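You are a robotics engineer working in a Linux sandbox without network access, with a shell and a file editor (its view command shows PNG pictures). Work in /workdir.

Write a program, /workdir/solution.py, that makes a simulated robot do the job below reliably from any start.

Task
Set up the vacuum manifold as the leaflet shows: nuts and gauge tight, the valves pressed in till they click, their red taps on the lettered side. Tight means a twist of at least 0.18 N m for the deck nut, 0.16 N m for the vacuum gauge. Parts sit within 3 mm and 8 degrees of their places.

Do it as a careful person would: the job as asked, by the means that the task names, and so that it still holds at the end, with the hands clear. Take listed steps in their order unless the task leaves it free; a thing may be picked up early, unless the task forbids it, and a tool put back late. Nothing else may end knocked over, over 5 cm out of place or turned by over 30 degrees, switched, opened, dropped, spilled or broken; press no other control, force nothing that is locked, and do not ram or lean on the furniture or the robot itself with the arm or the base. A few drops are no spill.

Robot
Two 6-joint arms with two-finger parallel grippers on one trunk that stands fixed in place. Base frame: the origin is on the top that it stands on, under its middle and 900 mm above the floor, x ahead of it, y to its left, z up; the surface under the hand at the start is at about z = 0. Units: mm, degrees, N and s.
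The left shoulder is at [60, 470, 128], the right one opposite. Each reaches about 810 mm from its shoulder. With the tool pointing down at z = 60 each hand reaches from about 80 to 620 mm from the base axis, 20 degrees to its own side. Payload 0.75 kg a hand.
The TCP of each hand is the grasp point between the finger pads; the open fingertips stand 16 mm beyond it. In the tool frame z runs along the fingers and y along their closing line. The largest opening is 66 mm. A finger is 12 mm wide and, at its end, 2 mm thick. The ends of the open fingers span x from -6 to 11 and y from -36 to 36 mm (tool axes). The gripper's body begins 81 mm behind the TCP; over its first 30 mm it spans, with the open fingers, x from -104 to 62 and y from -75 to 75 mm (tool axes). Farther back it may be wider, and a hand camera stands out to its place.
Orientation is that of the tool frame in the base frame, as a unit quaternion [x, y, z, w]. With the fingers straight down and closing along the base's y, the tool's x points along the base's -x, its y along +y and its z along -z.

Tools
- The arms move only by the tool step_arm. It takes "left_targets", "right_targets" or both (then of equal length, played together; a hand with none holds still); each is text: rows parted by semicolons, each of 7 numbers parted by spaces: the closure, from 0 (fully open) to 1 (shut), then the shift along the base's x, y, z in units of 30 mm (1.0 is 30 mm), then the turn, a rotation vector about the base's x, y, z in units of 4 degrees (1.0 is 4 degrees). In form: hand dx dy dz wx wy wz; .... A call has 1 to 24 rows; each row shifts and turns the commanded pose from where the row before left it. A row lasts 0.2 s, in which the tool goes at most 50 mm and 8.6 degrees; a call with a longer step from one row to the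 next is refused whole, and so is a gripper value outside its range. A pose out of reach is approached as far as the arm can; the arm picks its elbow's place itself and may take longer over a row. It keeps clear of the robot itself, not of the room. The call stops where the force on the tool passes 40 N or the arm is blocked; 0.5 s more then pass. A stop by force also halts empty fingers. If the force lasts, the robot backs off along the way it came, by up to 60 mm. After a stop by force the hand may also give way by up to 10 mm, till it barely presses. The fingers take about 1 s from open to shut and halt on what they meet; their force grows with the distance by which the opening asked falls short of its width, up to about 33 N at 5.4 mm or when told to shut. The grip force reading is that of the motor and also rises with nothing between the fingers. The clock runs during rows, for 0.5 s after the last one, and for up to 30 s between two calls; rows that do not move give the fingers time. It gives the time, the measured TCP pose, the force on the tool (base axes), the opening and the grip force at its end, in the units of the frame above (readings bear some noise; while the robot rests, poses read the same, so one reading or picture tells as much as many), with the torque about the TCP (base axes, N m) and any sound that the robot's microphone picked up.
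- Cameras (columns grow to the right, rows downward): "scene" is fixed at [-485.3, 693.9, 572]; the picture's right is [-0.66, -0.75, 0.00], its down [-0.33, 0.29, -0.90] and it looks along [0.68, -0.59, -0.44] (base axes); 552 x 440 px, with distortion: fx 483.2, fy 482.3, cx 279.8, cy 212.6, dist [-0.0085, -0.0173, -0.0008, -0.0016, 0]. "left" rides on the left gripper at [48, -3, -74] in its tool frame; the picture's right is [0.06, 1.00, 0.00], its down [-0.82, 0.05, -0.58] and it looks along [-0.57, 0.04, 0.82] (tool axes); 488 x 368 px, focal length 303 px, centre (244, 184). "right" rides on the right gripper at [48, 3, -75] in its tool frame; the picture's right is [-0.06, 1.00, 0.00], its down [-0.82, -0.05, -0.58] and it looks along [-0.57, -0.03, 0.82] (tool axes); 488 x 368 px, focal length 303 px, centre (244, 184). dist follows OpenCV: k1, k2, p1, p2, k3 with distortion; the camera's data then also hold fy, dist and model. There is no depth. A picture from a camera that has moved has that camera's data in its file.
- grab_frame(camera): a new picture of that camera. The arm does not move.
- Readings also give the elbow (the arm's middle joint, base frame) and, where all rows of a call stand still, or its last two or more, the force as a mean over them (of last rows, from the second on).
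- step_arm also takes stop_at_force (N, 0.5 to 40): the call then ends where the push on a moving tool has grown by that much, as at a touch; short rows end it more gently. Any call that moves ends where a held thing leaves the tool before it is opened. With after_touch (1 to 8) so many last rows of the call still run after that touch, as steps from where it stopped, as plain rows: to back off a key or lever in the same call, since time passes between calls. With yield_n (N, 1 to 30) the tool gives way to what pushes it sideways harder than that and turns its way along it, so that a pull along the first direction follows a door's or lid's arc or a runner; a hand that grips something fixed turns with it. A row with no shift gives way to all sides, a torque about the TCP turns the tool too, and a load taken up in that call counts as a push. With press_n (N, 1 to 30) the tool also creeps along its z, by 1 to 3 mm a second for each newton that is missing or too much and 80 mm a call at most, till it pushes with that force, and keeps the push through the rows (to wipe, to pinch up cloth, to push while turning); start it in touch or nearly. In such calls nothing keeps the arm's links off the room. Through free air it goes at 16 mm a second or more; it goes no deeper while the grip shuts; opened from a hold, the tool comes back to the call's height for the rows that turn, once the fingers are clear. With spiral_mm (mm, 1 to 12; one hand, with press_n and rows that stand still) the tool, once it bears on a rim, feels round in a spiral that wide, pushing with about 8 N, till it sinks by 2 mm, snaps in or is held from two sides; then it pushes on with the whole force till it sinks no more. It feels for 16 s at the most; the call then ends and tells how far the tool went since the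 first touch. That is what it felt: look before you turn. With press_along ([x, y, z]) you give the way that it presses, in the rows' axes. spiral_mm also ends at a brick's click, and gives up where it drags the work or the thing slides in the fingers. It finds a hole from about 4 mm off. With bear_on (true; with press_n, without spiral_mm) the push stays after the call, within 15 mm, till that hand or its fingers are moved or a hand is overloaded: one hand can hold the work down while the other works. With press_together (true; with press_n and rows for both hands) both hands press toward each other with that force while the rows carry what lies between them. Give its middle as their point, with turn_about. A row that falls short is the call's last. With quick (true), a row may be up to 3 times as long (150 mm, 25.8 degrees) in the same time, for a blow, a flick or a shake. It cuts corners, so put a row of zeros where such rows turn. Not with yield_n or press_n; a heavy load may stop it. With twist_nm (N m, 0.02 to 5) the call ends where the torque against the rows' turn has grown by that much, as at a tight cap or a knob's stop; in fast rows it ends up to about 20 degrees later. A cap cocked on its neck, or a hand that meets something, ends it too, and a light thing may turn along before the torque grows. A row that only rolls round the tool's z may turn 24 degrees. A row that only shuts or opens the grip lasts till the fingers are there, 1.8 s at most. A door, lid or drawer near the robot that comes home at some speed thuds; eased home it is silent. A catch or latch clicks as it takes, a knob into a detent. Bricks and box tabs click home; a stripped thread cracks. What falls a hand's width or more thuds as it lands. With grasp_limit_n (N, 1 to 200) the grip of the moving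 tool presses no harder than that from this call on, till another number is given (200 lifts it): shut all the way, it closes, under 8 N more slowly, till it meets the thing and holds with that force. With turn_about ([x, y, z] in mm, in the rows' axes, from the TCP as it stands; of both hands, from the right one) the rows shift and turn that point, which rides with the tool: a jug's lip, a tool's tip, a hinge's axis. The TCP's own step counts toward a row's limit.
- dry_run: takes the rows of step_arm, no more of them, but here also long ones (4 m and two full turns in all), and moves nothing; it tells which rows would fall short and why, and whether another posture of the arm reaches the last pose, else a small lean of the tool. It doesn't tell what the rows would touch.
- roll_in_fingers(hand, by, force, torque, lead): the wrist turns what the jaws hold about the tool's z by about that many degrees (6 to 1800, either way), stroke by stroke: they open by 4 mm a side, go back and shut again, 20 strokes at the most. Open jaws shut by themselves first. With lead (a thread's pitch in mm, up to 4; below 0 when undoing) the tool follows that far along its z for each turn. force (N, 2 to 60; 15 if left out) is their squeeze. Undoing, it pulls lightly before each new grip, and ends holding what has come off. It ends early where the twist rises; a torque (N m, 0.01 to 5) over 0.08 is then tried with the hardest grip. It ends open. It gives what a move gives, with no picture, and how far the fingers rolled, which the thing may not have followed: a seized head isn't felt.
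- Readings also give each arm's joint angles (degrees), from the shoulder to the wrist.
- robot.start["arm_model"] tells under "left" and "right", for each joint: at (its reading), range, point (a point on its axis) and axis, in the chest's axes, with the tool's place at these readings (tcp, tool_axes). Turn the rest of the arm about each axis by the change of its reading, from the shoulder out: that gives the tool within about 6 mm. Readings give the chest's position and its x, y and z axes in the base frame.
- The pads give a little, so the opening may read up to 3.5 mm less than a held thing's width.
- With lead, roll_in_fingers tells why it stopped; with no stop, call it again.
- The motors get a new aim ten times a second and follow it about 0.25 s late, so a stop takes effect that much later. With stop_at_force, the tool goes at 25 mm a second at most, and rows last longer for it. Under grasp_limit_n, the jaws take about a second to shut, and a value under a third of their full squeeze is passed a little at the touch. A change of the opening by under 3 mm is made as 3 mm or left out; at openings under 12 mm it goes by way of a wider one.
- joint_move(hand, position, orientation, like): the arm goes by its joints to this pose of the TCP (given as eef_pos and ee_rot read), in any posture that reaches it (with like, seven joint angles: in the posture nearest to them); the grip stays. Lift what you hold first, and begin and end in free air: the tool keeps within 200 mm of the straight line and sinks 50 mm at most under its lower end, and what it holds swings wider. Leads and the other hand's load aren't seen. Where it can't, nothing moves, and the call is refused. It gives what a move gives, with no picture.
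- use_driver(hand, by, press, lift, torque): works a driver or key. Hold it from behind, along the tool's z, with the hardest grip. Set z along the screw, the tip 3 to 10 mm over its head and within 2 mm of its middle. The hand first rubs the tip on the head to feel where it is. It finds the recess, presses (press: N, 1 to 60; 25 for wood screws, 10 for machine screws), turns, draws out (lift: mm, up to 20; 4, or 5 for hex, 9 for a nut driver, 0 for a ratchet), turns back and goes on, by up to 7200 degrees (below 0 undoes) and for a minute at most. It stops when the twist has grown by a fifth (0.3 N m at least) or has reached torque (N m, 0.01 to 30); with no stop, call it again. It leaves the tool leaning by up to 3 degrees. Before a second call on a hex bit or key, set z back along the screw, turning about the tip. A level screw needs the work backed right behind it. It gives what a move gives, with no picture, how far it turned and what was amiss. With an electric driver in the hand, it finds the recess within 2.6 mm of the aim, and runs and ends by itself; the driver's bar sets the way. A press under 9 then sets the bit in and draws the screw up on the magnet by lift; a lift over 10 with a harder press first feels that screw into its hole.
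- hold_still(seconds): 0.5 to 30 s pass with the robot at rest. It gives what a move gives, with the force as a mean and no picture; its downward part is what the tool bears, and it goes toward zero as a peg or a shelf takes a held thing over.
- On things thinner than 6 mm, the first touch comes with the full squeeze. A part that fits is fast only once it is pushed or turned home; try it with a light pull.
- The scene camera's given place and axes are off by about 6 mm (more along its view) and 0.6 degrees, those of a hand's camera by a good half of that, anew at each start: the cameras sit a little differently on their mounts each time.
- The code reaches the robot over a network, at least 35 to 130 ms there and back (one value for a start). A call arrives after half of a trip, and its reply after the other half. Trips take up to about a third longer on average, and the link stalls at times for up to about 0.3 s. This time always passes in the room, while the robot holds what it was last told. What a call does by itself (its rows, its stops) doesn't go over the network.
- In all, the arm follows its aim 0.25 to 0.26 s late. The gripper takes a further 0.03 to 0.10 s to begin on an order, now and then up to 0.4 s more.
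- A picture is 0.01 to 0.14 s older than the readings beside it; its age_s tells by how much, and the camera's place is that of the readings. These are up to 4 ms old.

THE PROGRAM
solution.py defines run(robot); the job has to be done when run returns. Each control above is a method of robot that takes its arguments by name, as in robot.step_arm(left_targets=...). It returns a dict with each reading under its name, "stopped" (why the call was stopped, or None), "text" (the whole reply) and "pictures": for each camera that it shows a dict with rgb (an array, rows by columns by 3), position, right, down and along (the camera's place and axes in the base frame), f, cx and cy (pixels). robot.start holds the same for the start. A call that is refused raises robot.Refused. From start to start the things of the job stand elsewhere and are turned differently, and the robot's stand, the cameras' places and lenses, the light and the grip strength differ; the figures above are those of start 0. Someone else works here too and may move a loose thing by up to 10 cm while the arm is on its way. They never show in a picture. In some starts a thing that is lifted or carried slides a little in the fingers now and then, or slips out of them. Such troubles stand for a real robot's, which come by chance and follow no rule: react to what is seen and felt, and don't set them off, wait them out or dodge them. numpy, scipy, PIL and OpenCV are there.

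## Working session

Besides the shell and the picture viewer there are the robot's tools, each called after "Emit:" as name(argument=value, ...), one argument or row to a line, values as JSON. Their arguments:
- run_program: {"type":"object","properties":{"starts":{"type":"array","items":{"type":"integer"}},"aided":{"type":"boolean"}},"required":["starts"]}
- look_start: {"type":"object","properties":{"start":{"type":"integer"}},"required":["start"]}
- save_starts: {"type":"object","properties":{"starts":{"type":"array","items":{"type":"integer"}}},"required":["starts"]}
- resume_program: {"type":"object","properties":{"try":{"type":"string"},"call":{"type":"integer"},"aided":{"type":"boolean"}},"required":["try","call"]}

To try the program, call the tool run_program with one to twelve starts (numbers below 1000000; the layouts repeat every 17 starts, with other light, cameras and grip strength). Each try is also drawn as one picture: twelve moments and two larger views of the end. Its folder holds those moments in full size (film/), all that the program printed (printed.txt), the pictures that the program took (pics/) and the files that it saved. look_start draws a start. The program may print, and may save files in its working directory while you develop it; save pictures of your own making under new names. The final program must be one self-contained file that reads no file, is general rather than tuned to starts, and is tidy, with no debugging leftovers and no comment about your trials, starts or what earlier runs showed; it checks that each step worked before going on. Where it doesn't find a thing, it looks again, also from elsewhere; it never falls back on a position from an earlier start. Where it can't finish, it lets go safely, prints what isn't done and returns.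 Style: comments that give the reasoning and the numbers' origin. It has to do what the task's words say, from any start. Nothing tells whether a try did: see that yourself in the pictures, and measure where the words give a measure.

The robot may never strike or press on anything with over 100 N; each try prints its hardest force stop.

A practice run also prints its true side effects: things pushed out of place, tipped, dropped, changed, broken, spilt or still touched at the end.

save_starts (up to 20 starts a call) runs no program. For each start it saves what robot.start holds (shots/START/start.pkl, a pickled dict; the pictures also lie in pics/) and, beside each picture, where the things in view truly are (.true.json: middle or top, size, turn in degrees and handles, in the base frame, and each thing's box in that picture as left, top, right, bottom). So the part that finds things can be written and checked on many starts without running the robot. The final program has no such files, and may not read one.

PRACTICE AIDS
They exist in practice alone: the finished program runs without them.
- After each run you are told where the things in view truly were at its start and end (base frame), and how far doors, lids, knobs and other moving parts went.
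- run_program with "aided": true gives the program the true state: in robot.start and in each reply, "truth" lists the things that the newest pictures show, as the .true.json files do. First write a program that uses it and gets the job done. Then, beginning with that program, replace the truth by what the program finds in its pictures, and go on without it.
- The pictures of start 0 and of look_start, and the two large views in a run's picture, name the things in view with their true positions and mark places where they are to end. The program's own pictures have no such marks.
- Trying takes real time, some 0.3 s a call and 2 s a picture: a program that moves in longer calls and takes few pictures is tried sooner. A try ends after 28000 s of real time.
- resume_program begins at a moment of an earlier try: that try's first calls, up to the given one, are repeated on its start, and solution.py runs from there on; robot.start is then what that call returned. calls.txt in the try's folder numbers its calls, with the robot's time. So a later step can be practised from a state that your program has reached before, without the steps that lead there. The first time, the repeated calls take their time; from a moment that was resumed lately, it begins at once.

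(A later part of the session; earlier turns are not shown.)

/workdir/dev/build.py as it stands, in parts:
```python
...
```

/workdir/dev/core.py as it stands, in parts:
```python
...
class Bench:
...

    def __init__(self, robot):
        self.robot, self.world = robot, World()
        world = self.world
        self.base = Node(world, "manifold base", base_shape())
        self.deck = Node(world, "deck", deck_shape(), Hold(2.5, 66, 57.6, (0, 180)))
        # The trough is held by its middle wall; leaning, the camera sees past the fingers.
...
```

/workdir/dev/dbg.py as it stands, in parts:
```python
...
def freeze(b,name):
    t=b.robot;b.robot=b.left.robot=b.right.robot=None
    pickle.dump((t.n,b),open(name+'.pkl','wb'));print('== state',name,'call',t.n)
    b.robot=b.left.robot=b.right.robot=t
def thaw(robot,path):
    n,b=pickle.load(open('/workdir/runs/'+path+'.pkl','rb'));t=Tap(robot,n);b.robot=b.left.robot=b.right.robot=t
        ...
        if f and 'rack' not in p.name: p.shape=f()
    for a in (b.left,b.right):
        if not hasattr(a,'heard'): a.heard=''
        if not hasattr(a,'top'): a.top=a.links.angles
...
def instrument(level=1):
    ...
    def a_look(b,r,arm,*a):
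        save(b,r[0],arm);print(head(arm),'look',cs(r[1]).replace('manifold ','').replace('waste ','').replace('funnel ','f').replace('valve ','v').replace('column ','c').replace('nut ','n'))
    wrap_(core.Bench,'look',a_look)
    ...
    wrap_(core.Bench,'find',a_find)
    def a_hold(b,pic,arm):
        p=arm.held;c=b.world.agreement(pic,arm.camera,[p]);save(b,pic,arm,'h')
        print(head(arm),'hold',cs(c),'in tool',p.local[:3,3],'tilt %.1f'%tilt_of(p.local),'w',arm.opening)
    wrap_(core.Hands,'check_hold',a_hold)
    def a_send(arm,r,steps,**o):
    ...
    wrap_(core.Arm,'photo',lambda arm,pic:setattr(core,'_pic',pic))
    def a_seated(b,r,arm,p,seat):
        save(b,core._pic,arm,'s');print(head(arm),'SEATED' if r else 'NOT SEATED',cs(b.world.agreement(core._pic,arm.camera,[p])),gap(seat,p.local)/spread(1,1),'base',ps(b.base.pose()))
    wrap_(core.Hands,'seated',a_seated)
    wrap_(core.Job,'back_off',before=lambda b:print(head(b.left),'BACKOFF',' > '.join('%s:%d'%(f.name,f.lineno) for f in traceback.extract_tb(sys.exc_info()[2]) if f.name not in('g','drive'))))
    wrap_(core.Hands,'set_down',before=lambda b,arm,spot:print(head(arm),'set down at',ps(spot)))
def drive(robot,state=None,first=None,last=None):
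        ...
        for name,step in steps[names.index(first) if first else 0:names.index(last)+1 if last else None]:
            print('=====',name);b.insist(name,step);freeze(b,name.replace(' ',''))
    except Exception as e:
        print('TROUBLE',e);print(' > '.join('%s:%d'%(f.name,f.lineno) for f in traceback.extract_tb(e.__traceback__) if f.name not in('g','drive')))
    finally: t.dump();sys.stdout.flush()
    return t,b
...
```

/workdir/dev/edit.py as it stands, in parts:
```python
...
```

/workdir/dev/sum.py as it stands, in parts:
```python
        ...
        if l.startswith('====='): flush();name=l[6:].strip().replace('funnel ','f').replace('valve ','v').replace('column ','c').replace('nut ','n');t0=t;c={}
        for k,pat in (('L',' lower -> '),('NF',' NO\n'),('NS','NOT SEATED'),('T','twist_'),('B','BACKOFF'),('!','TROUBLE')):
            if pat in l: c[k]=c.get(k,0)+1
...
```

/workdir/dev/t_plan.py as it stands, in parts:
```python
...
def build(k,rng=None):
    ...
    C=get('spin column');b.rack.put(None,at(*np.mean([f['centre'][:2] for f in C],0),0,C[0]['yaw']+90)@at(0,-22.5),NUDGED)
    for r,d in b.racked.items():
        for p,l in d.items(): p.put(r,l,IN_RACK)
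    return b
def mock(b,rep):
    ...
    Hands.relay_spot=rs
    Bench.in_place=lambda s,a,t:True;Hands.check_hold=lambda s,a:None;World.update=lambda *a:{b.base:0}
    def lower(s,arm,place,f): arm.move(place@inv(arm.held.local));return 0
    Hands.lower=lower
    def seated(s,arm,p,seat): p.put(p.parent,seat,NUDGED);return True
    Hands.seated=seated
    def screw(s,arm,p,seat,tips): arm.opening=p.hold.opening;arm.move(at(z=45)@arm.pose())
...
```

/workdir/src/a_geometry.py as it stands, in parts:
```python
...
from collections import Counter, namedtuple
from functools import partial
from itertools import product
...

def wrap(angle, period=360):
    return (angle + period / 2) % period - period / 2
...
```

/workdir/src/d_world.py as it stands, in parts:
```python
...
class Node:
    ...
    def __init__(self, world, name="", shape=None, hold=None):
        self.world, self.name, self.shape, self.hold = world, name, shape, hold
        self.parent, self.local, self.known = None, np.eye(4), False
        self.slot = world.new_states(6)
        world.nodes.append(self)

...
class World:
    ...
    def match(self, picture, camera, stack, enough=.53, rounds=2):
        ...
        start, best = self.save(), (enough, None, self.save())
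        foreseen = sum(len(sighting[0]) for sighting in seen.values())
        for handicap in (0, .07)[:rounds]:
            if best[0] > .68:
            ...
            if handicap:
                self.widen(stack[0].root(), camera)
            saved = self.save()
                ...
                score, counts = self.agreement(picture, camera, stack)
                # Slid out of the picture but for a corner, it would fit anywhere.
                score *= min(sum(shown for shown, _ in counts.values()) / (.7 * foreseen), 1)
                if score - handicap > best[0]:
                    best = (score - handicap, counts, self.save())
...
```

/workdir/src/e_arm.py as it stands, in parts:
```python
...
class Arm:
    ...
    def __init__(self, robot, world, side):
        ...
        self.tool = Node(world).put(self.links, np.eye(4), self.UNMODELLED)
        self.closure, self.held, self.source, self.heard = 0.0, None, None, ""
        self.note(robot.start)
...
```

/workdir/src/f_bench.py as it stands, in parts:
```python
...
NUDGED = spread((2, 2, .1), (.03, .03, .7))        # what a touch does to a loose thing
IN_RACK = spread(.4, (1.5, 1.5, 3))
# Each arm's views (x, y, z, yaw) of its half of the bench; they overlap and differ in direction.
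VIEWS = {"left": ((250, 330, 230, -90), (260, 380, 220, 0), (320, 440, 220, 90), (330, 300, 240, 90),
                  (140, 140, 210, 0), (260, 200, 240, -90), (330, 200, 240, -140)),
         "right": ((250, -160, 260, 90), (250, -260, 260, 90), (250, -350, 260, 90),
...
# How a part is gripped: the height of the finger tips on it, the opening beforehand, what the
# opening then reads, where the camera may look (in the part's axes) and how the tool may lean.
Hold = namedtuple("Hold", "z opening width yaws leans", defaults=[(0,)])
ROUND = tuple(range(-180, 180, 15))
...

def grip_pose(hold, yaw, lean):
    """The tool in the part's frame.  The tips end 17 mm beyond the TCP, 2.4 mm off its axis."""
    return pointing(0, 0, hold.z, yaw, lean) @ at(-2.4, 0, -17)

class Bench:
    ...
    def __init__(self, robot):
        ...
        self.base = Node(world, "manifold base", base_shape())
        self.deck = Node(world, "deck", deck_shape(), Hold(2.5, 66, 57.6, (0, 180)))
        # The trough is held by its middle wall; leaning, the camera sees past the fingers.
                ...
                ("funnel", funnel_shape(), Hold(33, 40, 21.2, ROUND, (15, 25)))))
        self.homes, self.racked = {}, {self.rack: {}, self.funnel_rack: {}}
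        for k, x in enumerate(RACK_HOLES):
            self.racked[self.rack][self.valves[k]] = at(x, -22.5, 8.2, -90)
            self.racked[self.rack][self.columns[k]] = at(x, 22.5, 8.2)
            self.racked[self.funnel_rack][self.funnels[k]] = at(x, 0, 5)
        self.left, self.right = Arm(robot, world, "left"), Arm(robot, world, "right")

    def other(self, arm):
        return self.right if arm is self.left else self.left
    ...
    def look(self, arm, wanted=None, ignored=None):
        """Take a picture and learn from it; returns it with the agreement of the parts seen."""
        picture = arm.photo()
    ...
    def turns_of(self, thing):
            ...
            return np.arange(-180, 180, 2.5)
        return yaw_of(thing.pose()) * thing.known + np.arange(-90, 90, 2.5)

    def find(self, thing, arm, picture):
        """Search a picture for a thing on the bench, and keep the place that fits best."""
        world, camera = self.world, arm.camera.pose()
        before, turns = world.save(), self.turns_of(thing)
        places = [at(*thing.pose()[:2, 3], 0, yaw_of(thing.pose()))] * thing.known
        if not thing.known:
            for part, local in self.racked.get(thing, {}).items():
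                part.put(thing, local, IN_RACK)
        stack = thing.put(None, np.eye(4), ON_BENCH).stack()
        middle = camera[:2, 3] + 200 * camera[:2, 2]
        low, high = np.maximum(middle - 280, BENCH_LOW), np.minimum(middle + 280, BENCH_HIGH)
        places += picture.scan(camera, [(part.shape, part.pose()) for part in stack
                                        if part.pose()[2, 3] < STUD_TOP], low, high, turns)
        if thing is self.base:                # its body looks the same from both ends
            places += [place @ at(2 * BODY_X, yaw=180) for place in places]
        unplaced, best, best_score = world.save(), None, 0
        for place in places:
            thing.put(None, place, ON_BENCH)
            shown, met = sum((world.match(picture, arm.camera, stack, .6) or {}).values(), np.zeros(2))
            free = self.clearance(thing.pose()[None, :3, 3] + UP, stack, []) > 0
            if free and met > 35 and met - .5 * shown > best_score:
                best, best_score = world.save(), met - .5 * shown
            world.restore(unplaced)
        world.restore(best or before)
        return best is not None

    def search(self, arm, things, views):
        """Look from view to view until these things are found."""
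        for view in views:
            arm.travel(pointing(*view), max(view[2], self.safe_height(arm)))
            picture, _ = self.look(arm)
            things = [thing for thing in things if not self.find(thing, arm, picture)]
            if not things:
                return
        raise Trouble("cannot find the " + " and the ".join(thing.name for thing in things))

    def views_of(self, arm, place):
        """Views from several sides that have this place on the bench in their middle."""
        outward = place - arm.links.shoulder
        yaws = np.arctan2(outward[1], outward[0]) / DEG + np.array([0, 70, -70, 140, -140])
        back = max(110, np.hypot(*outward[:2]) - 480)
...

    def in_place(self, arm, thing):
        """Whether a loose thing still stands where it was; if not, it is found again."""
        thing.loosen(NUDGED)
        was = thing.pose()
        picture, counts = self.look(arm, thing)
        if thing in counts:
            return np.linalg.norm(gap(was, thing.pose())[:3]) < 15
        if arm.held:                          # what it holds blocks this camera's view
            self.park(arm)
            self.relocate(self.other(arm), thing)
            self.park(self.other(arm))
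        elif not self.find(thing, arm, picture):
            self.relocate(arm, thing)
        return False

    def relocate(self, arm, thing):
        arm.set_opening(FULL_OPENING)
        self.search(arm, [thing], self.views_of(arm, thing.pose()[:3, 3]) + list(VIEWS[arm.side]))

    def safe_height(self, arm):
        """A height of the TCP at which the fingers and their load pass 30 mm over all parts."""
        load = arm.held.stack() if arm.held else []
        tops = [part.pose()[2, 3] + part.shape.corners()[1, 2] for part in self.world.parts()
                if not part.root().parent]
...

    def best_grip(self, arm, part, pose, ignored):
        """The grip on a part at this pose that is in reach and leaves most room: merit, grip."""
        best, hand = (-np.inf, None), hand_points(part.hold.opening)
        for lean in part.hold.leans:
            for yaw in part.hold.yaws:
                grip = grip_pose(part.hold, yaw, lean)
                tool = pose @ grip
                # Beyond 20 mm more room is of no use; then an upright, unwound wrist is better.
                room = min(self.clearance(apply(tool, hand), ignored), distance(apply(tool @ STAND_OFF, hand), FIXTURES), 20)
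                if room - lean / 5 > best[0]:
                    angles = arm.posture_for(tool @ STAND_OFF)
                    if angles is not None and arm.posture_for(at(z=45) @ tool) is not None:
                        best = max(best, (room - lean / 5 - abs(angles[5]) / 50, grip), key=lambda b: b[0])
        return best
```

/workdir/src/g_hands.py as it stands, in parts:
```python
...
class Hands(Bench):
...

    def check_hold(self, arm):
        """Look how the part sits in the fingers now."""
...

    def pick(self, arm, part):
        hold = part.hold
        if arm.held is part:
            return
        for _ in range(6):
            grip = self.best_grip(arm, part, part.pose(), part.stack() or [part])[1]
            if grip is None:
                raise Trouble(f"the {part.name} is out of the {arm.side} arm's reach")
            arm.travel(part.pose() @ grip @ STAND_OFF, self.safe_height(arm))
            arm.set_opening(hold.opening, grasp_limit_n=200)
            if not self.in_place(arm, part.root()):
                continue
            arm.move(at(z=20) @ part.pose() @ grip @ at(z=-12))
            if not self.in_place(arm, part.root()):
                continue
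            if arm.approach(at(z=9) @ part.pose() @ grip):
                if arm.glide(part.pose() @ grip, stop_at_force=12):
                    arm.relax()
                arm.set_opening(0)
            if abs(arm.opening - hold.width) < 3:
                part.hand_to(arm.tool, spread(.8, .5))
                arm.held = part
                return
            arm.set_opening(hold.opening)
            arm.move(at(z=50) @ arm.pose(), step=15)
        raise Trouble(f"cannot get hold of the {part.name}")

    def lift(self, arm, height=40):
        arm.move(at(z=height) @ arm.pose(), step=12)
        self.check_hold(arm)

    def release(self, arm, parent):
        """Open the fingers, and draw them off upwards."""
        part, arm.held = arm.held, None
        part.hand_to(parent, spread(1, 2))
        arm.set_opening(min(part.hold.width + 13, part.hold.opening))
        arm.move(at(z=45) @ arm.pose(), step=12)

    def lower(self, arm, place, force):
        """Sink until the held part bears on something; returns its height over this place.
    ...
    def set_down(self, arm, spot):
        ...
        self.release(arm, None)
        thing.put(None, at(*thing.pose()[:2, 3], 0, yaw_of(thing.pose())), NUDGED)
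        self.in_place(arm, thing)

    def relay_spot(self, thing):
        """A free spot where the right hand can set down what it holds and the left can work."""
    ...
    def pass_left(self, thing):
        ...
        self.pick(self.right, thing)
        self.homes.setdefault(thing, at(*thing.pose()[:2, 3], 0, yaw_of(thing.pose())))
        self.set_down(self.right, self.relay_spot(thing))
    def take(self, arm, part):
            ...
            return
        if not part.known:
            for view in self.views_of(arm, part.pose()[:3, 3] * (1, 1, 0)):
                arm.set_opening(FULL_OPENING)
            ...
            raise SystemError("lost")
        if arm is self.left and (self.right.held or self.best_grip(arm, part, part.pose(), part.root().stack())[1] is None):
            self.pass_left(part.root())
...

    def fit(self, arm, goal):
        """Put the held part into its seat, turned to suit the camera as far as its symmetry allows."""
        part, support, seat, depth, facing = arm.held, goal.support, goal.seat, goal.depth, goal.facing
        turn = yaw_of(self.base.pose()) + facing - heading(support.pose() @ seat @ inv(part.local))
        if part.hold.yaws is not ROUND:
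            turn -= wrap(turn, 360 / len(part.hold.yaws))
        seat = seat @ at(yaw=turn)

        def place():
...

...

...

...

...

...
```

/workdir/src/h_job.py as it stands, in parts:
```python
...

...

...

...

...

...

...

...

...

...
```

View /workdir/dev/m.png

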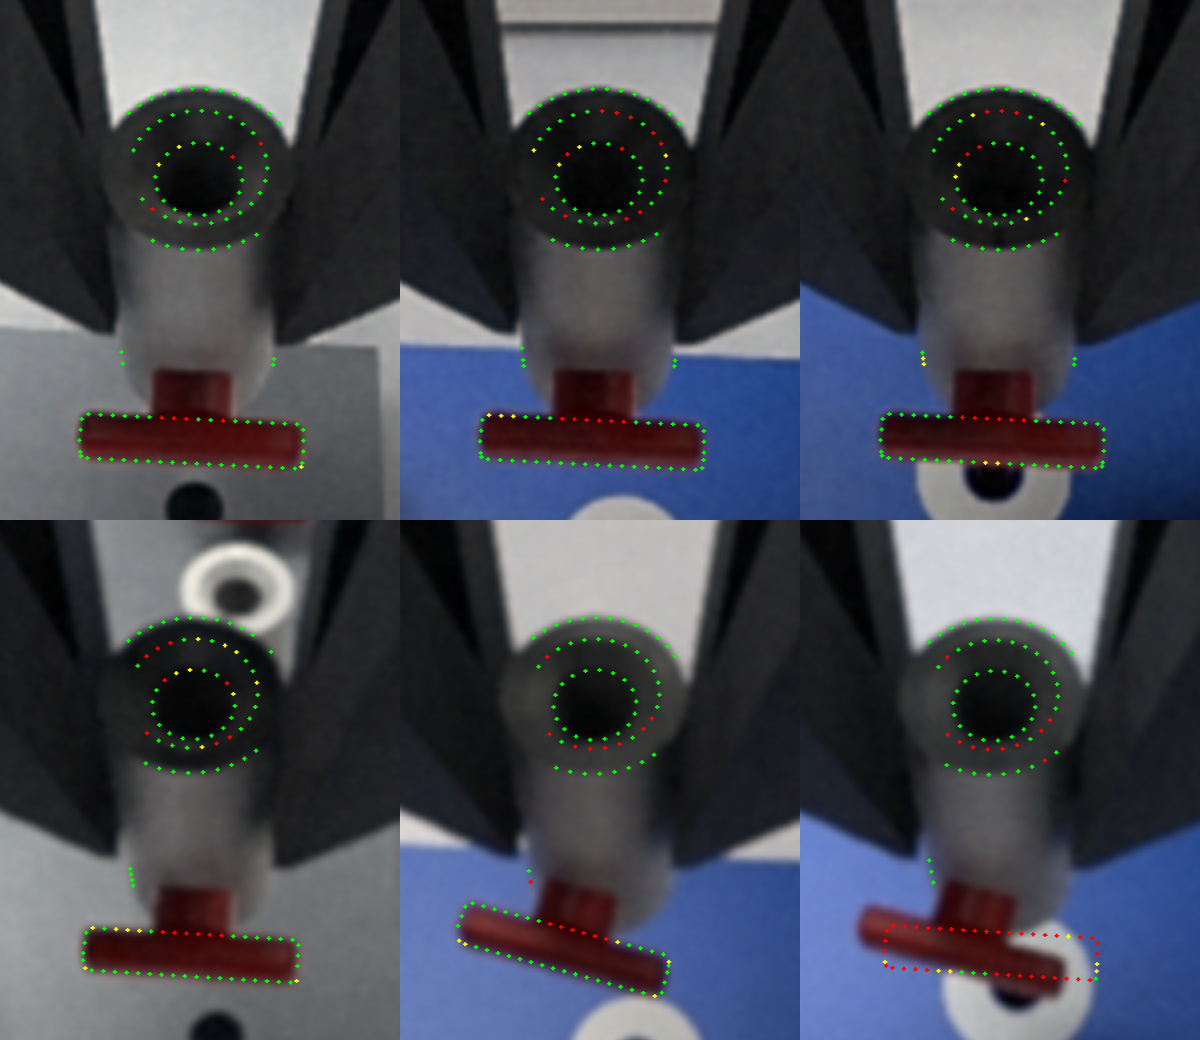

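```bash
cd /workdir; export OMP_NUM_THREADS=1 OPENBLAS_NUM_THREADS=1; cat > /tmp/e.py <<'EOF'
import sys,re; sys.path.insert(0,'/workdir/dev')
from edit import *
edit('src/d_world.py',
('''        self.parent, self.local, self.known = None, np.eye(4), False
''','''        self.parent, self.local, self.known = None, np.eye(4), False
        self.seats = {}                       # where it has been on other parts
'''))
edit('src/f_bench.py',
('''IN_RACK = spread(.4, (1.5, 1.5, 3))
''','''IN_RACK = spread(.4, (1.5, 1.5, 3))
LET_GO = spread((.7, .7, 3), (3, 3, 5))            # in its seat, but perhaps not right home
TUMBLED = spread((15, 15, 8), 6)                   # dropped, and leaning on something
'''),
('''# opening then reads, where the camera may look (in the part's axes) and how the tool may lean.
Hold = namedtuple("Hold", "z opening width yaws leans", defaults=[(0,)])''',
'''# opening then reads, where the camera may look (in the part's axes), how the tool may lean, and
# how far from the middle it may be.
Hold = namedtuple("Hold", "z opening width yaws leans shifts", defaults=[(0,), (0,)])'''),
('''def grip_pose(hold, yaw, lean):''','''def grip_pose(hold, yaw, lean, shift=0):'''),
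('pointing(0, 0, hold.z, yaw, lean)','pointing(shift, 0, hold.z, yaw, lean)'),
('Hold(2.5, 66, 57.6, (0, 180)))','Hold(2.5, 66, 57.6, (0, 180), (0,), (0, -20, 20, -40, 40)))'),
('''        self.homes, self.racked = {}, {self.rack: {}, self.funnel_rack: {}}
        for k, x in enumerate(RACK_HOLES):
            self.racked[self.rack][self.valves[k]] = at(x, -22.5, 8.2, -90)
            self.racked[self.rack][self.columns[k]] = at(x, 22.5, 8.2)
            self.racked[self.funnel_rack][self.funnels[k]] = at(x, 0, 5)
''','''        for k, x in enumerate(RACK_HOLES):
            for part, rack, hole in ((self.valves[k], self.rack, at(x, -22.5, 8.2, -90)),
                                     (self.columns[k], self.rack, at(x, 22.5, 8.2)),
                                     (self.funnels[k], self.funnel_rack, at(x, 0, 5))):
                part.put(rack, hole, IN_RACK).seats[rack] = hole
        self.homes, self.failed_grips = {}, Counter()
'''),
('returns it with the agreement of the parts seen','returns it with the stacks that fitted'),
('yaw_of(thing.pose()) * thing.known +','yaw_of(thing.pose()) +'))
between('src/f_bench.py','    def find(self','    def views_of','''    def find(self, thing, arm, picture):
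        """Search a picture for a thing, and keep the place that fits best."""
        world, camera, last = self.world, arm.camera.pose(), thing.pose()
        before, turns = world.save(), self.turns_of(thing)
        places = [(None, on_bench(last), ON_BENCH)]
        if not thing.known:
            places += [(support, seat, LET_GO) for support, seat in thing.seats.items()]
            places += [(None, at(z=z) @ on_bench(last), TUMBLED) for z in np.arange(15, last[2, 3], 20)[:3]]
        stack = thing.put(None, np.eye(4), ON_BENCH).stack()
        middle = camera[:2, 3] + 200 * camera[:2, 2]
        low, high = np.maximum(middle - 280, BENCH_LOW), np.minimum(middle + 280, BENCH_HIGH)
        for place in picture.scan(camera, [(part.shape, part.pose()) for part in stack
                                           if part.pose()[2, 3] < STUD_TOP], low, high, turns):
            places.append((None, place, ON_BENCH))
            if thing is self.base:            # its body looks the same from both ends
                places.append((None, place @ at(2 * BODY_X, yaw=180), ON_BENCH))
        unplaced, best, best_score = world.save(), None, 0
        for place in places:
            thing.put(*place)
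            shown, met = sum((world.match(picture, arm.camera, stack, .6, 1) or {}).values(), np.zeros(2))
            origin = thing.pose()[None, :3, 3]
            free = thing.parent or self.clearance(origin * (1, 1, 0) + UP, stack, []) > 0 or origin[0, 2] > 8
            if free and met > 35 and met - .5 * shown > best_score:
                best, best_score = world.save(), met - .5 * shown
            world.restore(unplaced)
        world.restore(best or before)
        return best is not None

    def search(self, arm, things, views):
        """Look from view to view until these things are found; returns those that are not."""
        arm.set_opening(FULL_OPENING)
        for view in views:
            arm.travel(pointing(*view), max(view[2], self.safe_height(arm)))
            picture, _ = self.look(arm)
            things = [thing for thing in things if not self.find(thing, arm, picture)]
            if not things:
                break
        return things

''')
between('src/f_bench.py','    def in_place(self','    def safe_height','''    def in_place(self, arm, thing):
        """Whether a loose thing still stands where it was; if not, it is found again."""
        thing.loosen(NUDGED)
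        was = thing.pose()
        picture, fitted = self.look(arm, thing)
        if thing in fitted:
            return np.linalg.norm(gap(was, thing.pose())[:3]) < 15
        if arm.held or not self.find(thing, arm, picture):       # what it holds blocks the view
            self.relocate(thing, arm)
            if self.other(arm).pose()[2, 3] and not self.other(arm).held:
                self.park(self.other(arm))
        return False

    def relocate(self, thing, first):
        """Search round a thing's last place and then all over, with either hand that is empty."""
        for arm in first, self.other(first):
            if not arm.held:
                self.park(self.other(arm))
                if not self.search(arm, [thing], self.views_of(arm, thing.pose()[:3, 3]) + list(VIEWS[arm.side])):
                    return self.park(self.other(first))
        raise Trouble(f"cannot find the {thing.name}")

'''.replace('''            if self.other(arm).pose()[2, 3] and not self.other(arm).held:
                self.park(self.other(arm))
''',''))
between('src/f_bench.py','    def best_grip(self',None,'''    def best_grip(self, arm, part, pose, ignored):
        """The grip on a part at this pose that is in reach and leaves most room: merit, grip."""
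        best, hold, hand = (-np.inf, None), part.hold, hand_points(part.hold.opening)
        for shift, lean, yaw in product(hold.shifts, hold.leans, hold.yaws):
            tool = pose @ grip_pose(hold, yaw, lean, shift)
            # Beyond 20 mm more room is of no use; then a central, upright, unwound grip is better.
            room = min(self.clearance(apply(tool, hand), ignored), distance(apply(tool @ STAND_OFF, hand), FIXTURES), 20)
            merit = room - lean / 5 - abs(shift) / 2 - 3 * self.failed_grips[part, (yaw, lean, shift)]
            if merit > best[0]:
                angles = arm.posture_for(tool @ STAND_OFF)
                if angles is not None and arm.posture_for(at(z=45) @ tool) is not None:
                    best = max(best, (merit - abs(angles[5]) / 50, (yaw, lean, shift)), key=lambda b: b[0])
        return best


''')
edit('src/a_geometry.py',('''def wrap(angle''','''def on_bench(pose):
    """The upright pose on the bench right under this one."""
    return at(*pose[:2, 3], 0, yaw_of(pose))


def wrap(angle'''))
between('src/g_hands.py','    def pick(self','    def lift(self','''    def pick(self, arm, part):
        hold, empty = part.hold, 0
        if arm.held is part:
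            return
        if not part.root().known:
            self.relocate(part.root(), arm)
        for _ in range(6):
            choice = self.best_grip(arm, part, part.pose(), part.stack() or [part])[1]
            if choice is None:
                raise Trouble(f"the {part.name} is out of the {arm.side} arm's reach")
            grip = grip_pose(hold, *choice)
            self.failed_grips[part, choice] += 1               # until it has worked
            arm.travel(part.pose() @ grip @ STAND_OFF, self.safe_height(arm))
            arm.set_opening(hold.opening, grasp_limit_n=200)
            if not self.in_place(arm, part.root()):
                continue
            arm.move(at(z=20) @ part.pose() @ grip @ at(z=-12))
            if not self.in_place(arm, part.root()):
                continue
            if arm.approach(at(z=9) @ part.pose() @ grip):
                if arm.glide(part.pose() @ grip, stop_at_force=12):
                    arm.relax()
                arm.set_opening(0)
            if abs(arm.opening - hold.width) < 3:
                if not part.parent:
                    arm.source = on_bench(part.pose())
                part.hand_to(arm.tool, spread(.8, .5))
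                part.local[1, 3] -= (part.local @ inv(grip) @ inv(part.local) @ part.local @ grip @ PADS)[1, 3] * 0
                arm.held = part
                return self.failed_grips.clear()
            empty += arm.opening < .6 * hold.width
            arm.set_opening(hold.opening)
            arm.move(at(z=50) @ arm.pose(), step=15)
            if empty > 1:
                part.lose()
                break
        raise Trouble(f"cannot get hold of the {part.name}")

'''.replace('''part.local[1, 3] -= (part.local @ inv(grip) @ inv(part.local) @ part.local @ grip @ PADS)[1, 3] * 0''','''part.local[1, 3] -= (part.local @ grip @ PADS)[1, 3]      # the pads centre it'''))
edit('src/g_hands.py',
('thing.put(None, at(*thing.pose()[:2, 3], 0, yaw_of(thing.pose())), NUDGED)','thing.put(None, on_bench(thing.pose()), NUDGED)'),
('self.homes.setdefault(thing, at(*thing.pose()[:2, 3], 0, yaw_of(thing.pose())))','self.homes.setdefault(thing, self.right.source)'))
between('src/g_hands.py','        if not part.known:\n            for view','        if arm is self.left and (self.right','''        if not part.root().known:
            self.relocate(part.root(), self.left if part.pose()[1, 3] > 0 else self.right)
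''')
EOF
python /tmp/e.py; cat /tmp/rec.txt
```

```text
(no output)
```

```bash
cd /workdir; export OMP_NUM_THREADS=1 OPENBLAS_NUM_THREADS=1; cat > /tmp/e.py <<'EOF'
import sys,re; sys.path.insert(0,'/workdir/dev')
from edit import *
edit('src/a_geometry.py',('from functools import','from contextlib import suppress\nfrom functools import'))
edit('src/e_arm.py',('self.closure, self.held, self.source, self.heard = 0.0, None, None, ""','self.closure, self.held, self.heard = 0.0, None, ""'))
edit('src/d_world.py',('self.widen(stack[0].root(), camera)','self.widen(stack[0], camera)'),
('''        self.seats = {}                       # where it has been on other parts
''','''        self.seats, self.source = {}, None    # its places on other parts; where it was picked up
'''))
edit('src/g_hands.py',
('''                if not part.parent:
                    arm.source = on_bench(part.pose())
''','''                if part.root() is not self.base:
                    part.source = part.pose()
'''),
('self.homes.setdefault(thing, self.right.source)','self.homes.setdefault(thing, on_bench(thing.source))'),
('''    def relay_spot(''','''    def put_back(self, arm):
        """Return the held part to where it came from, by feel alone."""
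        part = arm.held
        arm.travel(at(z=20) @ part.source @ inv(part.local), self.safe_height(arm))
        self.lower(arm, part.source, 6)
        self.release(arm, None)

    def relay_spot('''))
between('src/g_hands.py','    def check_hold(','    def pick(','''    def see_hold(self, arm):
        """Look how the part sits in the fingers now; returns the picture and whether it showed."""
        part, picture = arm.held, arm.photo()
        for scale in (1, 2):
            part.loosen(SHIFTED * scale, inv(part.local) @ PADS)
            if self.world.match(picture, arm.camera, part.stack()):
                return picture, True
        return picture, False

    def check_hold(self, arm):
        picture, shown = self.see_hold(arm)
        if not shown:
            raise Trouble(f"the {arm.held.name} does not show in the fingers")
        return picture

''')
between('src/g_hands.py','    def fit(self, arm','    def screw(','''    def fit(self, arm, goal):
        """Put the held part into its seat, turned to suit the camera as far as its symmetry allows."""
        part, support, root, depth = arm.held, goal.support, goal.support.root(), goal.depth
        turn = yaw_of(root.pose()) + goal.facing - heading(support.pose() @ goal.seat @ inv(part.local))
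        if part.hold.yaws is not ROUND:
            turn -= wrap(turn, 360 / len(part.hold.yaws))
        seat = part.seats[support] = goal.seat @ at(yaw=turn)

        def place():
            """Upright, whatever the lean of the part below."""
            pose = support.pose() @ seat
            return at(z=pose[2, 3]) @ on_bench(pose)

        def tool(height, shift=(0, 0)):
            return frame(None, root.pose()[:3, :3] @ (*shift, height)) @ place() @ inv(part.local)

        def sight(picture):
            return root in self.world.update(picture, arm.camera, goal.aside and root, part)

        bias, sighted = np.zeros(3), False
        for attempt in range(10):
            if not sighted:
                arm.travel(tool(depth + 45, goal.aside or (0, 0)), self.safe_height(arm))
                self.check_hold(arm)
                if goal.aside and not self.in_place(arm, root):
                    continue
            arm.move(tool(depth + 20))
            sighted = sight(self.check_hold(arm))
            # The fits leave about a millimetre.  Each approach misses by chance, so take a good one.
            for _ in range(4):
                arm.approach(frame(None, bias) @ tool(depth + 1.5), part.local[:3, 3], 7)
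                if np.linalg.norm((gap(place(), part.pose())[:3] - bias)[:2]) < .75:
                    break
            if self.lower(arm, frame(None, bias) @ place(), 6) < goal.rest:
                sight(self.see_hold(arm)[0])  # the fingers may have slid down the part instead
                if gap(place(), part.pose())[2] < goal.rest:
                    return
            # It bears on a rim.  Aim at the other side first, and then all round.
            bias = apply(at(yaw=137 * attempt), gap(part.pose(), place())[:3] * (1, 1, 0))
            bias *= goal.slack / np.linalg.norm(bias)
            arm.move(at(z=12) @ arm.pose(), step=6)
            root.loosen(NUDGED / 3)
        raise Trouble(f"the {part.name} does not go into its place")

    def misfit(self, arm, goal):
        """Look how far a part that was let go is from its seat, in mm and degrees."""
        part = goal.part
        for attempt in range(3):
            if attempt:                       # a wider view, from farther back
                arm.set_opening(FULL_OPENING)
                arm.move(arm.raised(arm.pose() @ at(15), arm.pose()[2, 3] + 30))
            part.put(goal.support, goal.seat, LET_GO)
            self.base.loosen(NUDGED)
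            for other in self.valves + self.columns + self.funnels:
                other.loosen(SETTLED)
            picture, fitted = self.look(arm, self.base, part)
            if self.base not in fitted:
                self.find(self.base, arm, picture)
            elif self.world.match(picture, arm.camera, [part]):
                return gap(goal.seat, part.local) / spread(1, 1)
        part.lose()
        raise Trouble(f"the {part.name} does not show at its place")

''')
edit('src/g_hands.py',('''            arm.set_opening(0, grasp_limit_n=force)
''','''            arm.set_opening(0, grasp_limit_n=force)
            if arm.opening < .6 * part.hold.width:
                part.lose()
                raise Trouble(f"the {part.name} is not on its thread")
'''))
between('src/h_job.py','    def survey(self)','    def fasten(','''    def survey(self):
        for arm, things in ((self.left, [self.base, self.deck, self.rack]),
                            (self.right, [self.trough, self.funnel_rack, self.gauge, *self.nuts])):
            for thing in self.search(arm, [thing for thing in things if not thing.known], VIEWS[arm.side]):
                self.relocate(thing, self.other(arm))
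            self.park(arm)

    def stand_over(self, arm, goal):
        """Bring the empty hand to where it sees a seat as it would before picking up there."""
        hold, seat = goal.part.hold, apply(goal.support.pose(), goal.seat[:3, 3])
        self.park(self.other(arm))
        arm.travel(at(*seat, yaw_of(self.base.pose())) @ grip_pose(hold, goal.facing, hold.leans[0]) @ STAND_OFF,
                   self.safe_height(arm))

    def confirm(self, arm, goal):
        miss = self.misfit(arm, goal)
        if goal.part.hold.yaws is ROUND:
            miss[5] = 0
        # The task allows 3 mm and 8 degrees; the rest is left for the error of the look.
        if np.linalg.norm(miss[:3]) > 2.2 or np.linalg.norm(miss[3:]) > 7:
            raise Trouble(f"the {goal.part.name} does not sit right")

    def lay(self, goal):
        arm = self.left
        if not goal.aside:                    # the part will hide the base: take the bearings first
            if arm.held:
                self.put_back(arm)
            arm.set_opening(FULL_OPENING)
            for _ in range(3):
                self.stand_over(arm, goal)
                if self.in_place(arm, self.base):
                    break
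        self.take(arm, goal.part)
        self.fit(arm, goal)
        if goal.support is not self.base:
            arm.press(3)
        self.release(arm, goal.support)
        self.confirm(arm, goal)

''')
between('src/h_job.py','    def click_in(','    def steps(','''    def click_in(self, goal):
        arm, valve, pushes = self.left, goal.part, 0
        if valve.parent is not self.deck:
            self.take(arm, valve)
            arm.heard = ""
            self.fit(arm, goal)
            arm.press(15)
            self.release(arm, self.deck)
        else:
            self.stand_over(arm, goal)
        for _ in range(6):
            miss = self.misfit(arm, goal)
            # It clicks at 25 N at the most, so after two harder pushes it is home even if unheard.
            if miss[2] > 2 or "snap" not in arm.heard and pushes < 2:
                self.push_home(arm, valve)
                pushes += 1
            elif abs(miss[5]) > 5:            # it turned in the fingers on the way
                self.pick(arm, valve)
                arm.roll(yaw_of(inv(self.deck.pose()) @ valve.pose()), 3)
                self.release(arm, self.deck)
            else:
                return
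        raise Trouble(f"the {valve.name} does not sit right")

    def push_home(self, arm, valve):
        """The smooth valve slides in the pads at about 25 N, so push with the tips on its rim."""
        rim = valve.pose() @ pointing(0, 0, VALVE_TOP + 2, 90) @ at(-2.4, 0, -17)
        arm.move(at(z=20) @ rim)
        arm.set_opening(6)
        arm.approach(rim, aside=7)
        arm.press(30)
        arm.move(at(z=30) @ arm.pose(), step=12)
        arm.set_opening(valve.hold.opening)

    def recheck(self, goal):
        """Work on its neighbours may have disturbed a funnel; if it is right, so is all under it."""
        try:
            self.stand_over(self.left, goal)
            self.confirm(self.left, goal)
        except Trouble:
            self.lay(goal)

    def tidy_up(self):
        """Put the funnel rack back where it stood, and take the hands away."""
        self.park(self.left)
        rack = self.funnel_rack
        if rack in self.homes:
            self.pick(self.right, rack)
            self.set_down(self.right, self.homes[rack])
            if np.linalg.norm(gap(self.homes[rack], rack.pose())[:3]) > 25:
                raise Trouble("the funnel rack is not back in its place")
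        self.park(self.right)

    def back_off(self):
        """After a trouble: note what was lost, and get the hands up into free air."""
        for arm in self.left, self.right:
            if arm.held and arm.opening < .6 * arm.held.hold.width:
                arm.held.lose()
                arm.held = None
            if not arm.held and arm.closure:
                arm.set_opening(arm.opening + 14)
            if arm.pose()[2, 3] < self.safe_height(arm):
                arm.move(arm.raised(arm.pose(), arm.pose()[2, 3] + 40), step=12)

    def insist(self, name, step):
        """Try a step a few times; each try goes on from the state that the last one left."""
        for attempt in range(6):
            try:
                if attempt:
                    self.back_off()
                step()
                return True
            except self.troubles as trouble:
                print(f"{name}: {trouble}")
        return False

    def stop(self):
        """Leave things safe when the job cannot be finished."""
        for arm in self.left, self.right:
            with suppress(*self.troubles):
                self.back_off()
            with suppress(*self.troubles):
                if arm.held:
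                    self.put_back(arm)
                self.park(arm)

''')
edit('src/h_job.py',('''        return ([("survey", self.survey)] + [(goal.part.name, partial(how, goal)) for how, goal in goals]
                + [("tidying up", self.tidy_up)])
''','''        steps = [(goal.part.name, partial(how, goal)) for how, goal in goals]
        steps += [(f"check of {goal.part.name}", partial(self.recheck, goal)) for _, goal in goals[-4:-1]]
        return [("survey", self.survey), *steps, ("tidying up", self.tidy_up)]


def run(robot):
    job = Job(robot)
    steps = job.steps()
    while steps and job.insist(*steps[0]):
        steps.pop(0)
    if steps:
        job.stop()
        print("Not done:", ", ".join(name for name, _ in steps))
    else:
        print("The manifold is set up.")
'''),
('''    def survey(self):''','''    def __init__(self, robot):
        super().__init__(robot)
        self.troubles = (Trouble, robot.Refused, np.linalg.LinAlgError)

    def survey(self):'''))
edit('dev/dbg.py',
('''print(head(arm),'look',cs(r[1]).replace''','''print(head(arm),'look',' '.join('%s:%.2f/%d'%(t.name,sc,sum(v[0] for v in c.values())) for t in r[1] for sc,c in [b.world.agreement(r[0],arm.camera,[p for p in t.stack() if p is not (a[1:] or [0])[0]])]).replace'''),
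('''    def a_hold(b,pic,arm):
        p=arm.held;c=b.world.agreement(pic,arm.camera,[p]);save(b,pic,arm,'h')
        print(head(arm),'hold',cs(c),''','''    def a_hold(b,r,arm):
        pic=r[0];p=arm.held;sc,c=b.world.agreement(pic,arm.camera,[p]);save(b,pic,arm,'h')
        print(head(arm),'hold' if r[1] else 'hold NOT',cs(c),'%.2f'%sc,'''),
("wrap_(core.Hands,'check_hold',a_hold)","wrap_(core.Hands,'see_hold',a_hold)"),
('''    def a_seated(b,r,arm,p,seat):
        save(b,core._pic,arm,'s');print(head(arm),'SEATED' if r else 'NOT SEATED',cs(b.world.agreement(core._pic,arm.camera,[p])),gap(seat,p.local)/spread(1,1),'base',ps(b.base.pose()))
    wrap_(core.Hands,'seated',a_seated)
    wrap_(core.Job,'back_off',before=lambda b:print(head(b.left),'BACKOFF',' > '.join('%s:%d'%(f.name,f.lineno) for f in traceback.extract_tb(sys.exc_info()[2]) if f.name not in('g','drive'))))
''','''    def a_seated(b,r,arm,goal):
        sc,c=b.world.agreement(core._pic,arm.camera,[goal.part])
        save(b,core._pic,arm,'s');print(head(arm),'SEAT',cs(c),'%.2f'%sc,r,'base',ps(b.base.pose()))
    wrap_(core.Hands,'misfit',a_seated)
    def say(*a):
        e=sys.exc_info()[2]
        print(*a,*(['BACKOFF',' > '.join('%s:%d'%(f.name,f.lineno) for f in traceback.extract_tb(e) if f.name not in('g','drive'))] if e else []))
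    core.print=say
    f0=core.World.match
    def match(w,pic,cam,stack,*a,**k):
        r=f0(w,pic,cam,stack,*a,**k)
        if sys._getframe(1).f_code.co_name=='update' and not r and k.get('rounds')==2: print('   no match',stack[0].root().name,'%.2f'%w.agreement(pic,cam,stack)[0])
        return r
    core.World.match=match
'''),
('''print('=====',name);b.insist(name,step);freeze(b,name.replace(' ',''))
''','''print('=====',name)
            if not b.insist(name,step): print('TROUBLE gave up');b.stop();break
            freeze(b,name.replace(' ',''))
'''),
('''    b.robot=b.left.robot=b.right.robot=None
    pickle.dump((t.n,b)'''.replace('    b.robot=b.left','    t=b.robot;b.robot=b.left'),'''    t=b.robot;b.robot=b.left.robot=b.right.robot=None;tr=b.troubles;b.troubles=None
    pickle.dump((t.n,b)'''),
('''    b.robot=b.left.robot=b.right.robot=t
def thaw''','''    b.robot=b.left.robot=b.right.robot=t;b.troubles=tr
def thaw'''),
('''    for a in (b.left,b.right):
        if not hasattr(a,'heard')''','''    b.troubles=(Trouble,robot.Refused,np.linalg.LinAlgError)
    if not hasattr(b,'failed_grips'):
        b.failed_grips=Counter();b.left.calibrated=b.right.calibrated=True
        for p in b.world.nodes:
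            p.seats={};p.source=None
            if p.hold: p.hold=Hold(*p.hold)
        for r,d in b.racked.items():
            for p,l in d.items(): p.seats[r]=l
    for a in (b.left,b.right):
        if not hasattr(a,'heard')'''))
edit('dev/t_plan.py',('''    for r,d in b.racked.items():
        for p,l in d.items(): p.put(r,l,IN_RACK)
''',''),
('Hands.check_hold=lambda s,a:None;World.update=lambda *a:{b.base:0}','Hands.see_hold=lambda s,a:(None,True);World.update=lambda *a:[b.base]'),
('''    def seated(s,arm,p,seat): p.put(p.parent,seat,NUDGED);return True
    Hands.seated=seated''','''    def misfit(s,arm,g): g.part.put(g.support,g.seat,NUDGED);return np.zeros(6)
    Hands.misfit=misfit'''))
edit('dev/sum.py',("('NS','NOT SEATED')","('H','hold NOT'),('M','no match')"))
EOF
python /tmp/e.py; python dev/build.py; cat /tmp/rec.txt; time python dev/t_plan.py 0 1 2 3 4 5 6 7 8 9 10 11 12 13 14 15 16
```

```text
0 deck merit-1 | valve 1 clear(-14, 'left', [193.0, 485.0, 129.0]) merit-14 | column 1 clear(4, 'left', [201.0, 520.0, 124.0]) merit4 | funnel 1 merit3 relay[170.0, -50.0] | funnel 2 merit4 | funnel 3 merit4 | funnel 4 merit5
1 waste trough merit1 | deck clear(4, 'left', [326.0, 358.0, 84.0]) | column 4 clear(8, 'left', [358.0, 510.0, 167.0]) | funnel 1 merit2 relay[170.0, -80.0] | funnel 2 merit4 | funnel 3 merit4 | funnel 4 merit5
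2 waste trough merit-5 | gauge clear(5, 'right', [353.0, -202.0, 152.0]) | valve 1 clear(5, 'left', [213.0, 492.0, 129.0]) merit4 | funnel 1 merit2 relay[170.0, -70.0] | funnel 2 merit4 | funnel 3 merit4 | funnel 4 merit5
3 waste trough clear(-10, 'right', [311.0, -155.0, 80.0]) relay[150.0, -140.0] | gauge clear(-15, 'right', [430.0, -191.0, 90.0]) merit-33 | valve 1 clear(4, 'left', [214.0, 476.0, 129.0]) merit4 | column 1 clear(6, 'left', [211.0, 521.0, 124.0]) | funnel 1 merit1 relay[170.0, -110.0] | funnel 2 merit3 | funnel 3 merit3 | funnel 4 merit5
4 nut 2 clear(8, 'right', [144.0, -332.0, 100.0]) | funnel 1 clear(-9, 'right', [383.0, -217.0, 61.0]) merit-19 relay[170.0, -60.0] | funnel 2 merit4 | funnel 3 merit4 | funnel 4 merit5 | tidying up clear(-18, 'right', [393.0, -209.0, 31.0])
5 waste trough merit2 | nut 2 clear(-6, 'right', [124.0, -341.0, 118.0]) merit-6 | valve 1 clear(-11, 'left', [198.0, 479.0, 129.0]) merit-11 | column 1 clear(5, 'left', [204.0, 523.0, 124.0]) merit5 | funnel 1 merit4 relay[190.0, -80.0] | funnel 2 merit4 | funnel 3 merit3 | funnel 4 merit5
6 waste trough merit-4 | valve 1 clear(-27, 'left', [182.0, 468.0, 129.0]) merit-27 | column 1 clear(-13, 'left', [192.0, 513.0, 112.0]) merit-14 | funnel 1 merit2 relay[170.0, -80.0] | funnel 2 merit4 | funnel 3 merit4 | funnel 4 merit5
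7 waste trough relay[150.0, -120.0] | valve 1 clear(-3, 'left', [207.0, 462.0, 129.0]) merit-3 | column 1 clear(5, 'left', [207.0, 510.0, 124.0]) merit5 | funnel 1 clear(-15, 'left', [72.0, -57.0, 139.0]) merit3 relay[150.0, -120.0] | funnel 2 merit3 | funnel 3 merit3 | funnel 4 merit5
8 waste trough merit-4 | gauge clear(0, 'right', [353.0, -203.0, 149.0]) | funnel 1 clear(-1, 'left', [66.0, -74.0, 179.0]) merit2 relay[170.0, -100.0] | funnel 2 merit3 | funnel 3 merit3 | funnel 4 merit5
9 waste trough relay[170.0, -100.0] | valve 1 clear(-18, 'left', [186.0, 480.0, 129.0]) merit-19 | column 1 clear(-4, 'left', [206.0, 525.0, 112.0]) merit-4 | funnel 1 merit2 relay[170.0, -80.0] | funnel 2 merit4 | funnel 3 merit4 | funnel 4 merit5
10 waste trough merit-1 | deck clear(9, 'left', [203.0, 348.0, 84.0]) merit-14 | gauge clear(0, 'right', [421.0, -215.0, 96.0]) merit-14 | funnel 1 clear(-15, 'left', [72.0, -57.0, 139.0]) merit3 relay[150.0, -120.0] | funnel 2 merit3 | funnel 3 merit1 | funnel 4 merit5
11 waste trough relay[170.0, -130.0] | gauge clear(-6, 'right', [433.0, -215.0, 96.0]) merit-23 | valve 4 clear(5, 'left', [391.0, 352.0, 154.0]) | column 4 clear(4, 'left', [360.0, 505.0, 167.0]) | funnel 1 clear(-19, 'left', [68.0, -17.0, 156.0]) merit1 relay[150.0, -150.0] | funnel 2 clear(-20, 'left', [85.0, -8.0, 190.0]) merit1 | funnel 3 merit1 | funnel 4 merit3
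12 waste trough relay[170.0, -130.0] | valve 1 clear(5, 'left', [215.0, 459.0, 129.0]) merit5 | column 1 clear(5, 'left', [213.0, 501.0, 124.0]) merit5 | funnel 1 clear(-15, 'left', [72.0, -57.0, 139.0]) merit3 relay[150.0, -120.0] | funnel 2 merit3 | funnel 3 merit3 | funnel 4 merit5
13 nut 1 clear(-6, 'right', [128.0, -338.0, 100.0]) merit-6 | gauge clear(6, 'right', [360.0, -296.0, 166.0]) | valve 1 clear(-7, 'left', [203.0, 488.0, 129.0]) merit-7 | column 1 clear(5, 'left', [209.0, 523.0, 124.0]) merit5 | funnel 1 merit2 relay[170.0, -90.0] | funnel 2 merit3 | funnel 3 merit3 | funnel 4 merit5
14 waste trough relay[170.0, -130.0] | gauge clear(7, 'right', [351.0, -216.0, 149.0]) | column 4 clear(5, 'left', [359.0, 517.0, 167.0]) | funnel 1 clear(-15, 'left', [72.0, -57.0, 139.0]) merit3 relay[150.0, -120.0] | funnel 2 merit3 | funnel 3 merit3 | funnel 4 merit5
15 waste trough merit-4 | deck clear(-3, 'left', [350.0, 356.0, 135.0]) | nut 2 clear(-6, 'right', [124.0, -341.0, 118.0]) merit-6 | column 4 clear(9, 'left', [354.0, 503.0, 167.0]) | funnel 1 merit2 relay[150.0, -90.0] | funnel 2 merit3 | funnel 3 merit3 | funnel 4 merit5
16 waste trough merit-4 | valve 4 clear(7, 'left', [389.0, 352.0, 153.0]) merit0 | column 3 clear(7, 'left', [356.0, 513.0, 167.0]) | column 4 clear(1, 'left', [364.0, 507.0, 173.0]) merit-3 | funnel 1 clear(2, 'right', [331.0, -182.0, 180.0]) merit-11 relay[170.0, -110.0] | funnel 2 merit3 | funnel 3 merit3 | funnel 4 merit5 | tidying up clear(-9, 'right', [378.0, -214.0, 31.0])
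real	7m4.546s
user	6m54.909s
sys	0m0.378s
```

```bash
cd /workdir; cat /tmp/rec.txt; ps aux | grep t_rec | head -3
```

```text
miss 7_start34/127h.pkl
wrong 037_start34/60.pkl deck far 87.6 0.63
wrong 7_start34/697h.pkl column 3 small 2.6 0.61
miss 037_start34/75.pkl
wrong 7_start34/898h.pkl funnel 4 small 9.3 0.68
wrong 37_start36/33h.pkl waste trough small 2.7 0.84
wrong 37_start36/35h.pkl waste trough small 2.7 0.85
wrong 037_start37/38.pkl waste trough far 188.3 0.55
wrong 37_start37/550.pkl manifold base far 181.5 0.91
wrong 37_start37/626.pkl valve rack far 79.7 0.56
wrong 37_start37/839.pkl funnel rack far 305.8 0.55
wrong 37_start37/855.pkl funnel rack far 281.6 0.66
wrong 37_start37/860.pkl funnel rack far 110.8 0.72
wrong 7_start37/908h.pkl funnel 2 small 4.3 0.76
wrong 37_start37/953.pkl manifold base far 55.1 0.63
wrong 37_start40/152.pkl manifold base far 216.4 0.61
wrong 7_start40/372h.pkl gauge small 6.9 0.66
miss 037_start40/66.pkl
wrong 37_start40/727.pkl manifold base far 80.5 0.56
miss 037_start45/83.pkl
wrong 37_start45/880.pkl funnel rack far 144.5 0.72
('column', True, 'small') [14  1  0] 0.41s
('deck', False, 'far') [0 1 4] 0.74s
('deck', False, 'small') [5 0 0] 0.29s
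('deck', True, 'small') [4 0 0] 0.21s
('funnel', True, 'small') [12  2  0] 0.24s
('funnel rack', False, 'far') [ 0  4 19] 0.92s
('funnel rack', False, 'small') [23  0  0] 0.29s
('funnel rack', True, 'small') [3 0 0] 0.15s
('gauge', False, 'far') [0 0 3] 0.68s
('gauge', False, 'small') [3 0 0] 0.34s
('gauge', True, 'small') [4 1 0] 0.46s
('manifold base', False, 'far') [  0   4 115] 1.57s
('manifold base', False, 'small') [105   0  14] 0.79s
('nut', False, 'far') [ 0  0 20] 0.45s
('nut', False, 'small') [20  0  0] 0.27s
('nut', True, 'small') [19  0  2] 0.42s
('valve', True, 'small') [19  0  0] 0.56s
('valve rack', False, 'far') [ 0  1 24] 1.38s
('valve rack', False, 'small') [25  0  0] 0.45s
('waste trough', False, 'far') [0 1 5] 0.71s
('waste trough', False, 'small') [6 0 0] 0.27s
('waste trough', True, 'small') [6 2 0] 0.44s
total [268.    17.   206.   419.35]
agent     9240  0.0  0.0   4320  2604 ?        S    00:48   0:00 grep t_rec
```

```bash
cd /workdir; export OMP_NUM_THREADS=1 OPENBLAS_NUM_THREADS=1; cat > /tmp/e.py <<'EOF'
import sys,re; sys.path.insert(0,'/workdir/dev')
from edit import *
edit('src/d_world.py',('''        foreseen = sum(len(sighting[0]) for sighting in seen.values())
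''',''),('''                # Slid out of the picture but for a corner, it would fit anywhere.
                score *= min(sum(shown for shown, _ in counts.values()) / (.7 * foreseen), 1)
''',''))
EOF
python /tmp/e.py; python dev/build.py; cat > solution.py <<'EOF'
import sys; sys.path.insert(0,'/workdir/dev')
from dbg import *
def run(robot):
    sys.stdout=open('log.txt','w',buffering=1)
    f=core.Hands.fit
    def fit(b,arm,goal):
        f(b,arm,goal)
        if 'valve' in goal.part.name: arm.roll(14,3)
    core.Hands.fit=fit
    drive(robot,'037_start36/valve3','valve 4','column 1')
EOF
```

```text
(no output)
```

Emit:
resume_program(
  try="037_start36",
  call=554,
)

```text
start 36: the program ran to its end; ended at 1013 s after 95 calls; force stops 0; side effects: none; picture: runs/039_start36/film.png
truly, at the start (base frame, mm): manifold base middle [253.0, 141.0, 42.0], turned -97.0 degrees; waste trough middle [230.0, -104.0, 22.0], turned -12.0 degrees; manifold deck middle [299.0, 365.0, 6.0], turned 0.0 degrees; spin column middle [235.0, 533.0, 26.0], turned -102.0 degrees; column funnel middle [123.0, -218.0, 34.0], turned -94.0 degrees; spin column middle [279.0, 524.0, 26.0], turned -102.0 degrees; column funnel middle [168.0, -222.0, 34.0], turned -94.0 degrees; spin column middle [323.0, 515.0, 26.0], turned -102.0 degrees; column funnel middle [212.0, -225.0, 34.0], turned -94.0 degrees; spin column middle [367.0, 506.0, 26.0], turned -102.0 degrees; column funnel middle [257.0, -228.0, 34.0], turned -94.0 degrees; deck nut middle [167.0, -303.0, 8.0], turned -54.0 degrees; deck nut middle [261.0, -320.0, 8.0], turned -56.0 degrees; vacuum gauge middle [381.0, -330.0, 18.0], turned -80.0 degrees; luer valve middle [223.0, 490.0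, 29.0], turned -102.0 degrees; luer valve middle [267.0, 481.0, 29.0], turned -102.0 degrees
truly, at the end (base frame, mm): manifold base middle [248.0, 143.0, 42.0], turned -97.0 degrees; manifold deck middle [252.0, 173.0, 66.0], turned 83.0 degrees; spin column middle [244.0, 114.0, 111.0], turned -121.0 degrees; column funnel middle [123.0, -218.0, 34.0], turned -94.0 degrees; spin column middle [278.0, 524.0, 26.0], turned -102.0 degrees; column funnel middle [168.0, -222.0, 34.0], turned -94.0 degrees; spin column middle [323.0, 515.0, 26.0], turned -102.0 degrees; column funnel middle [212.0, -225.0, 34.0], turned -94.0 degrees; spin column middle [367.0, 506.0, 26.0], turned -102.0 degrees; column funnel middle [257.0, -228.0, 34.0], turned -94.0 degrees; deck nut middle [238.0, 69.0, 80.0], turned 77.0 degrees; deck nut middle [265.0, 277.0, 80.0], turned -144.0 degrees; vacuum gauge middle [230.0, 3.0, 68.0], turned -20.0 degrees; luer valve middle [241.0, 114.0, 82.0], turned -98.0 degrees; luer valve middle [246.0, 154.0, 83.0], turned -97.0 degrees; luer valve middle [251.0, 194.0, 83.0], turned -98.0 degrees
```

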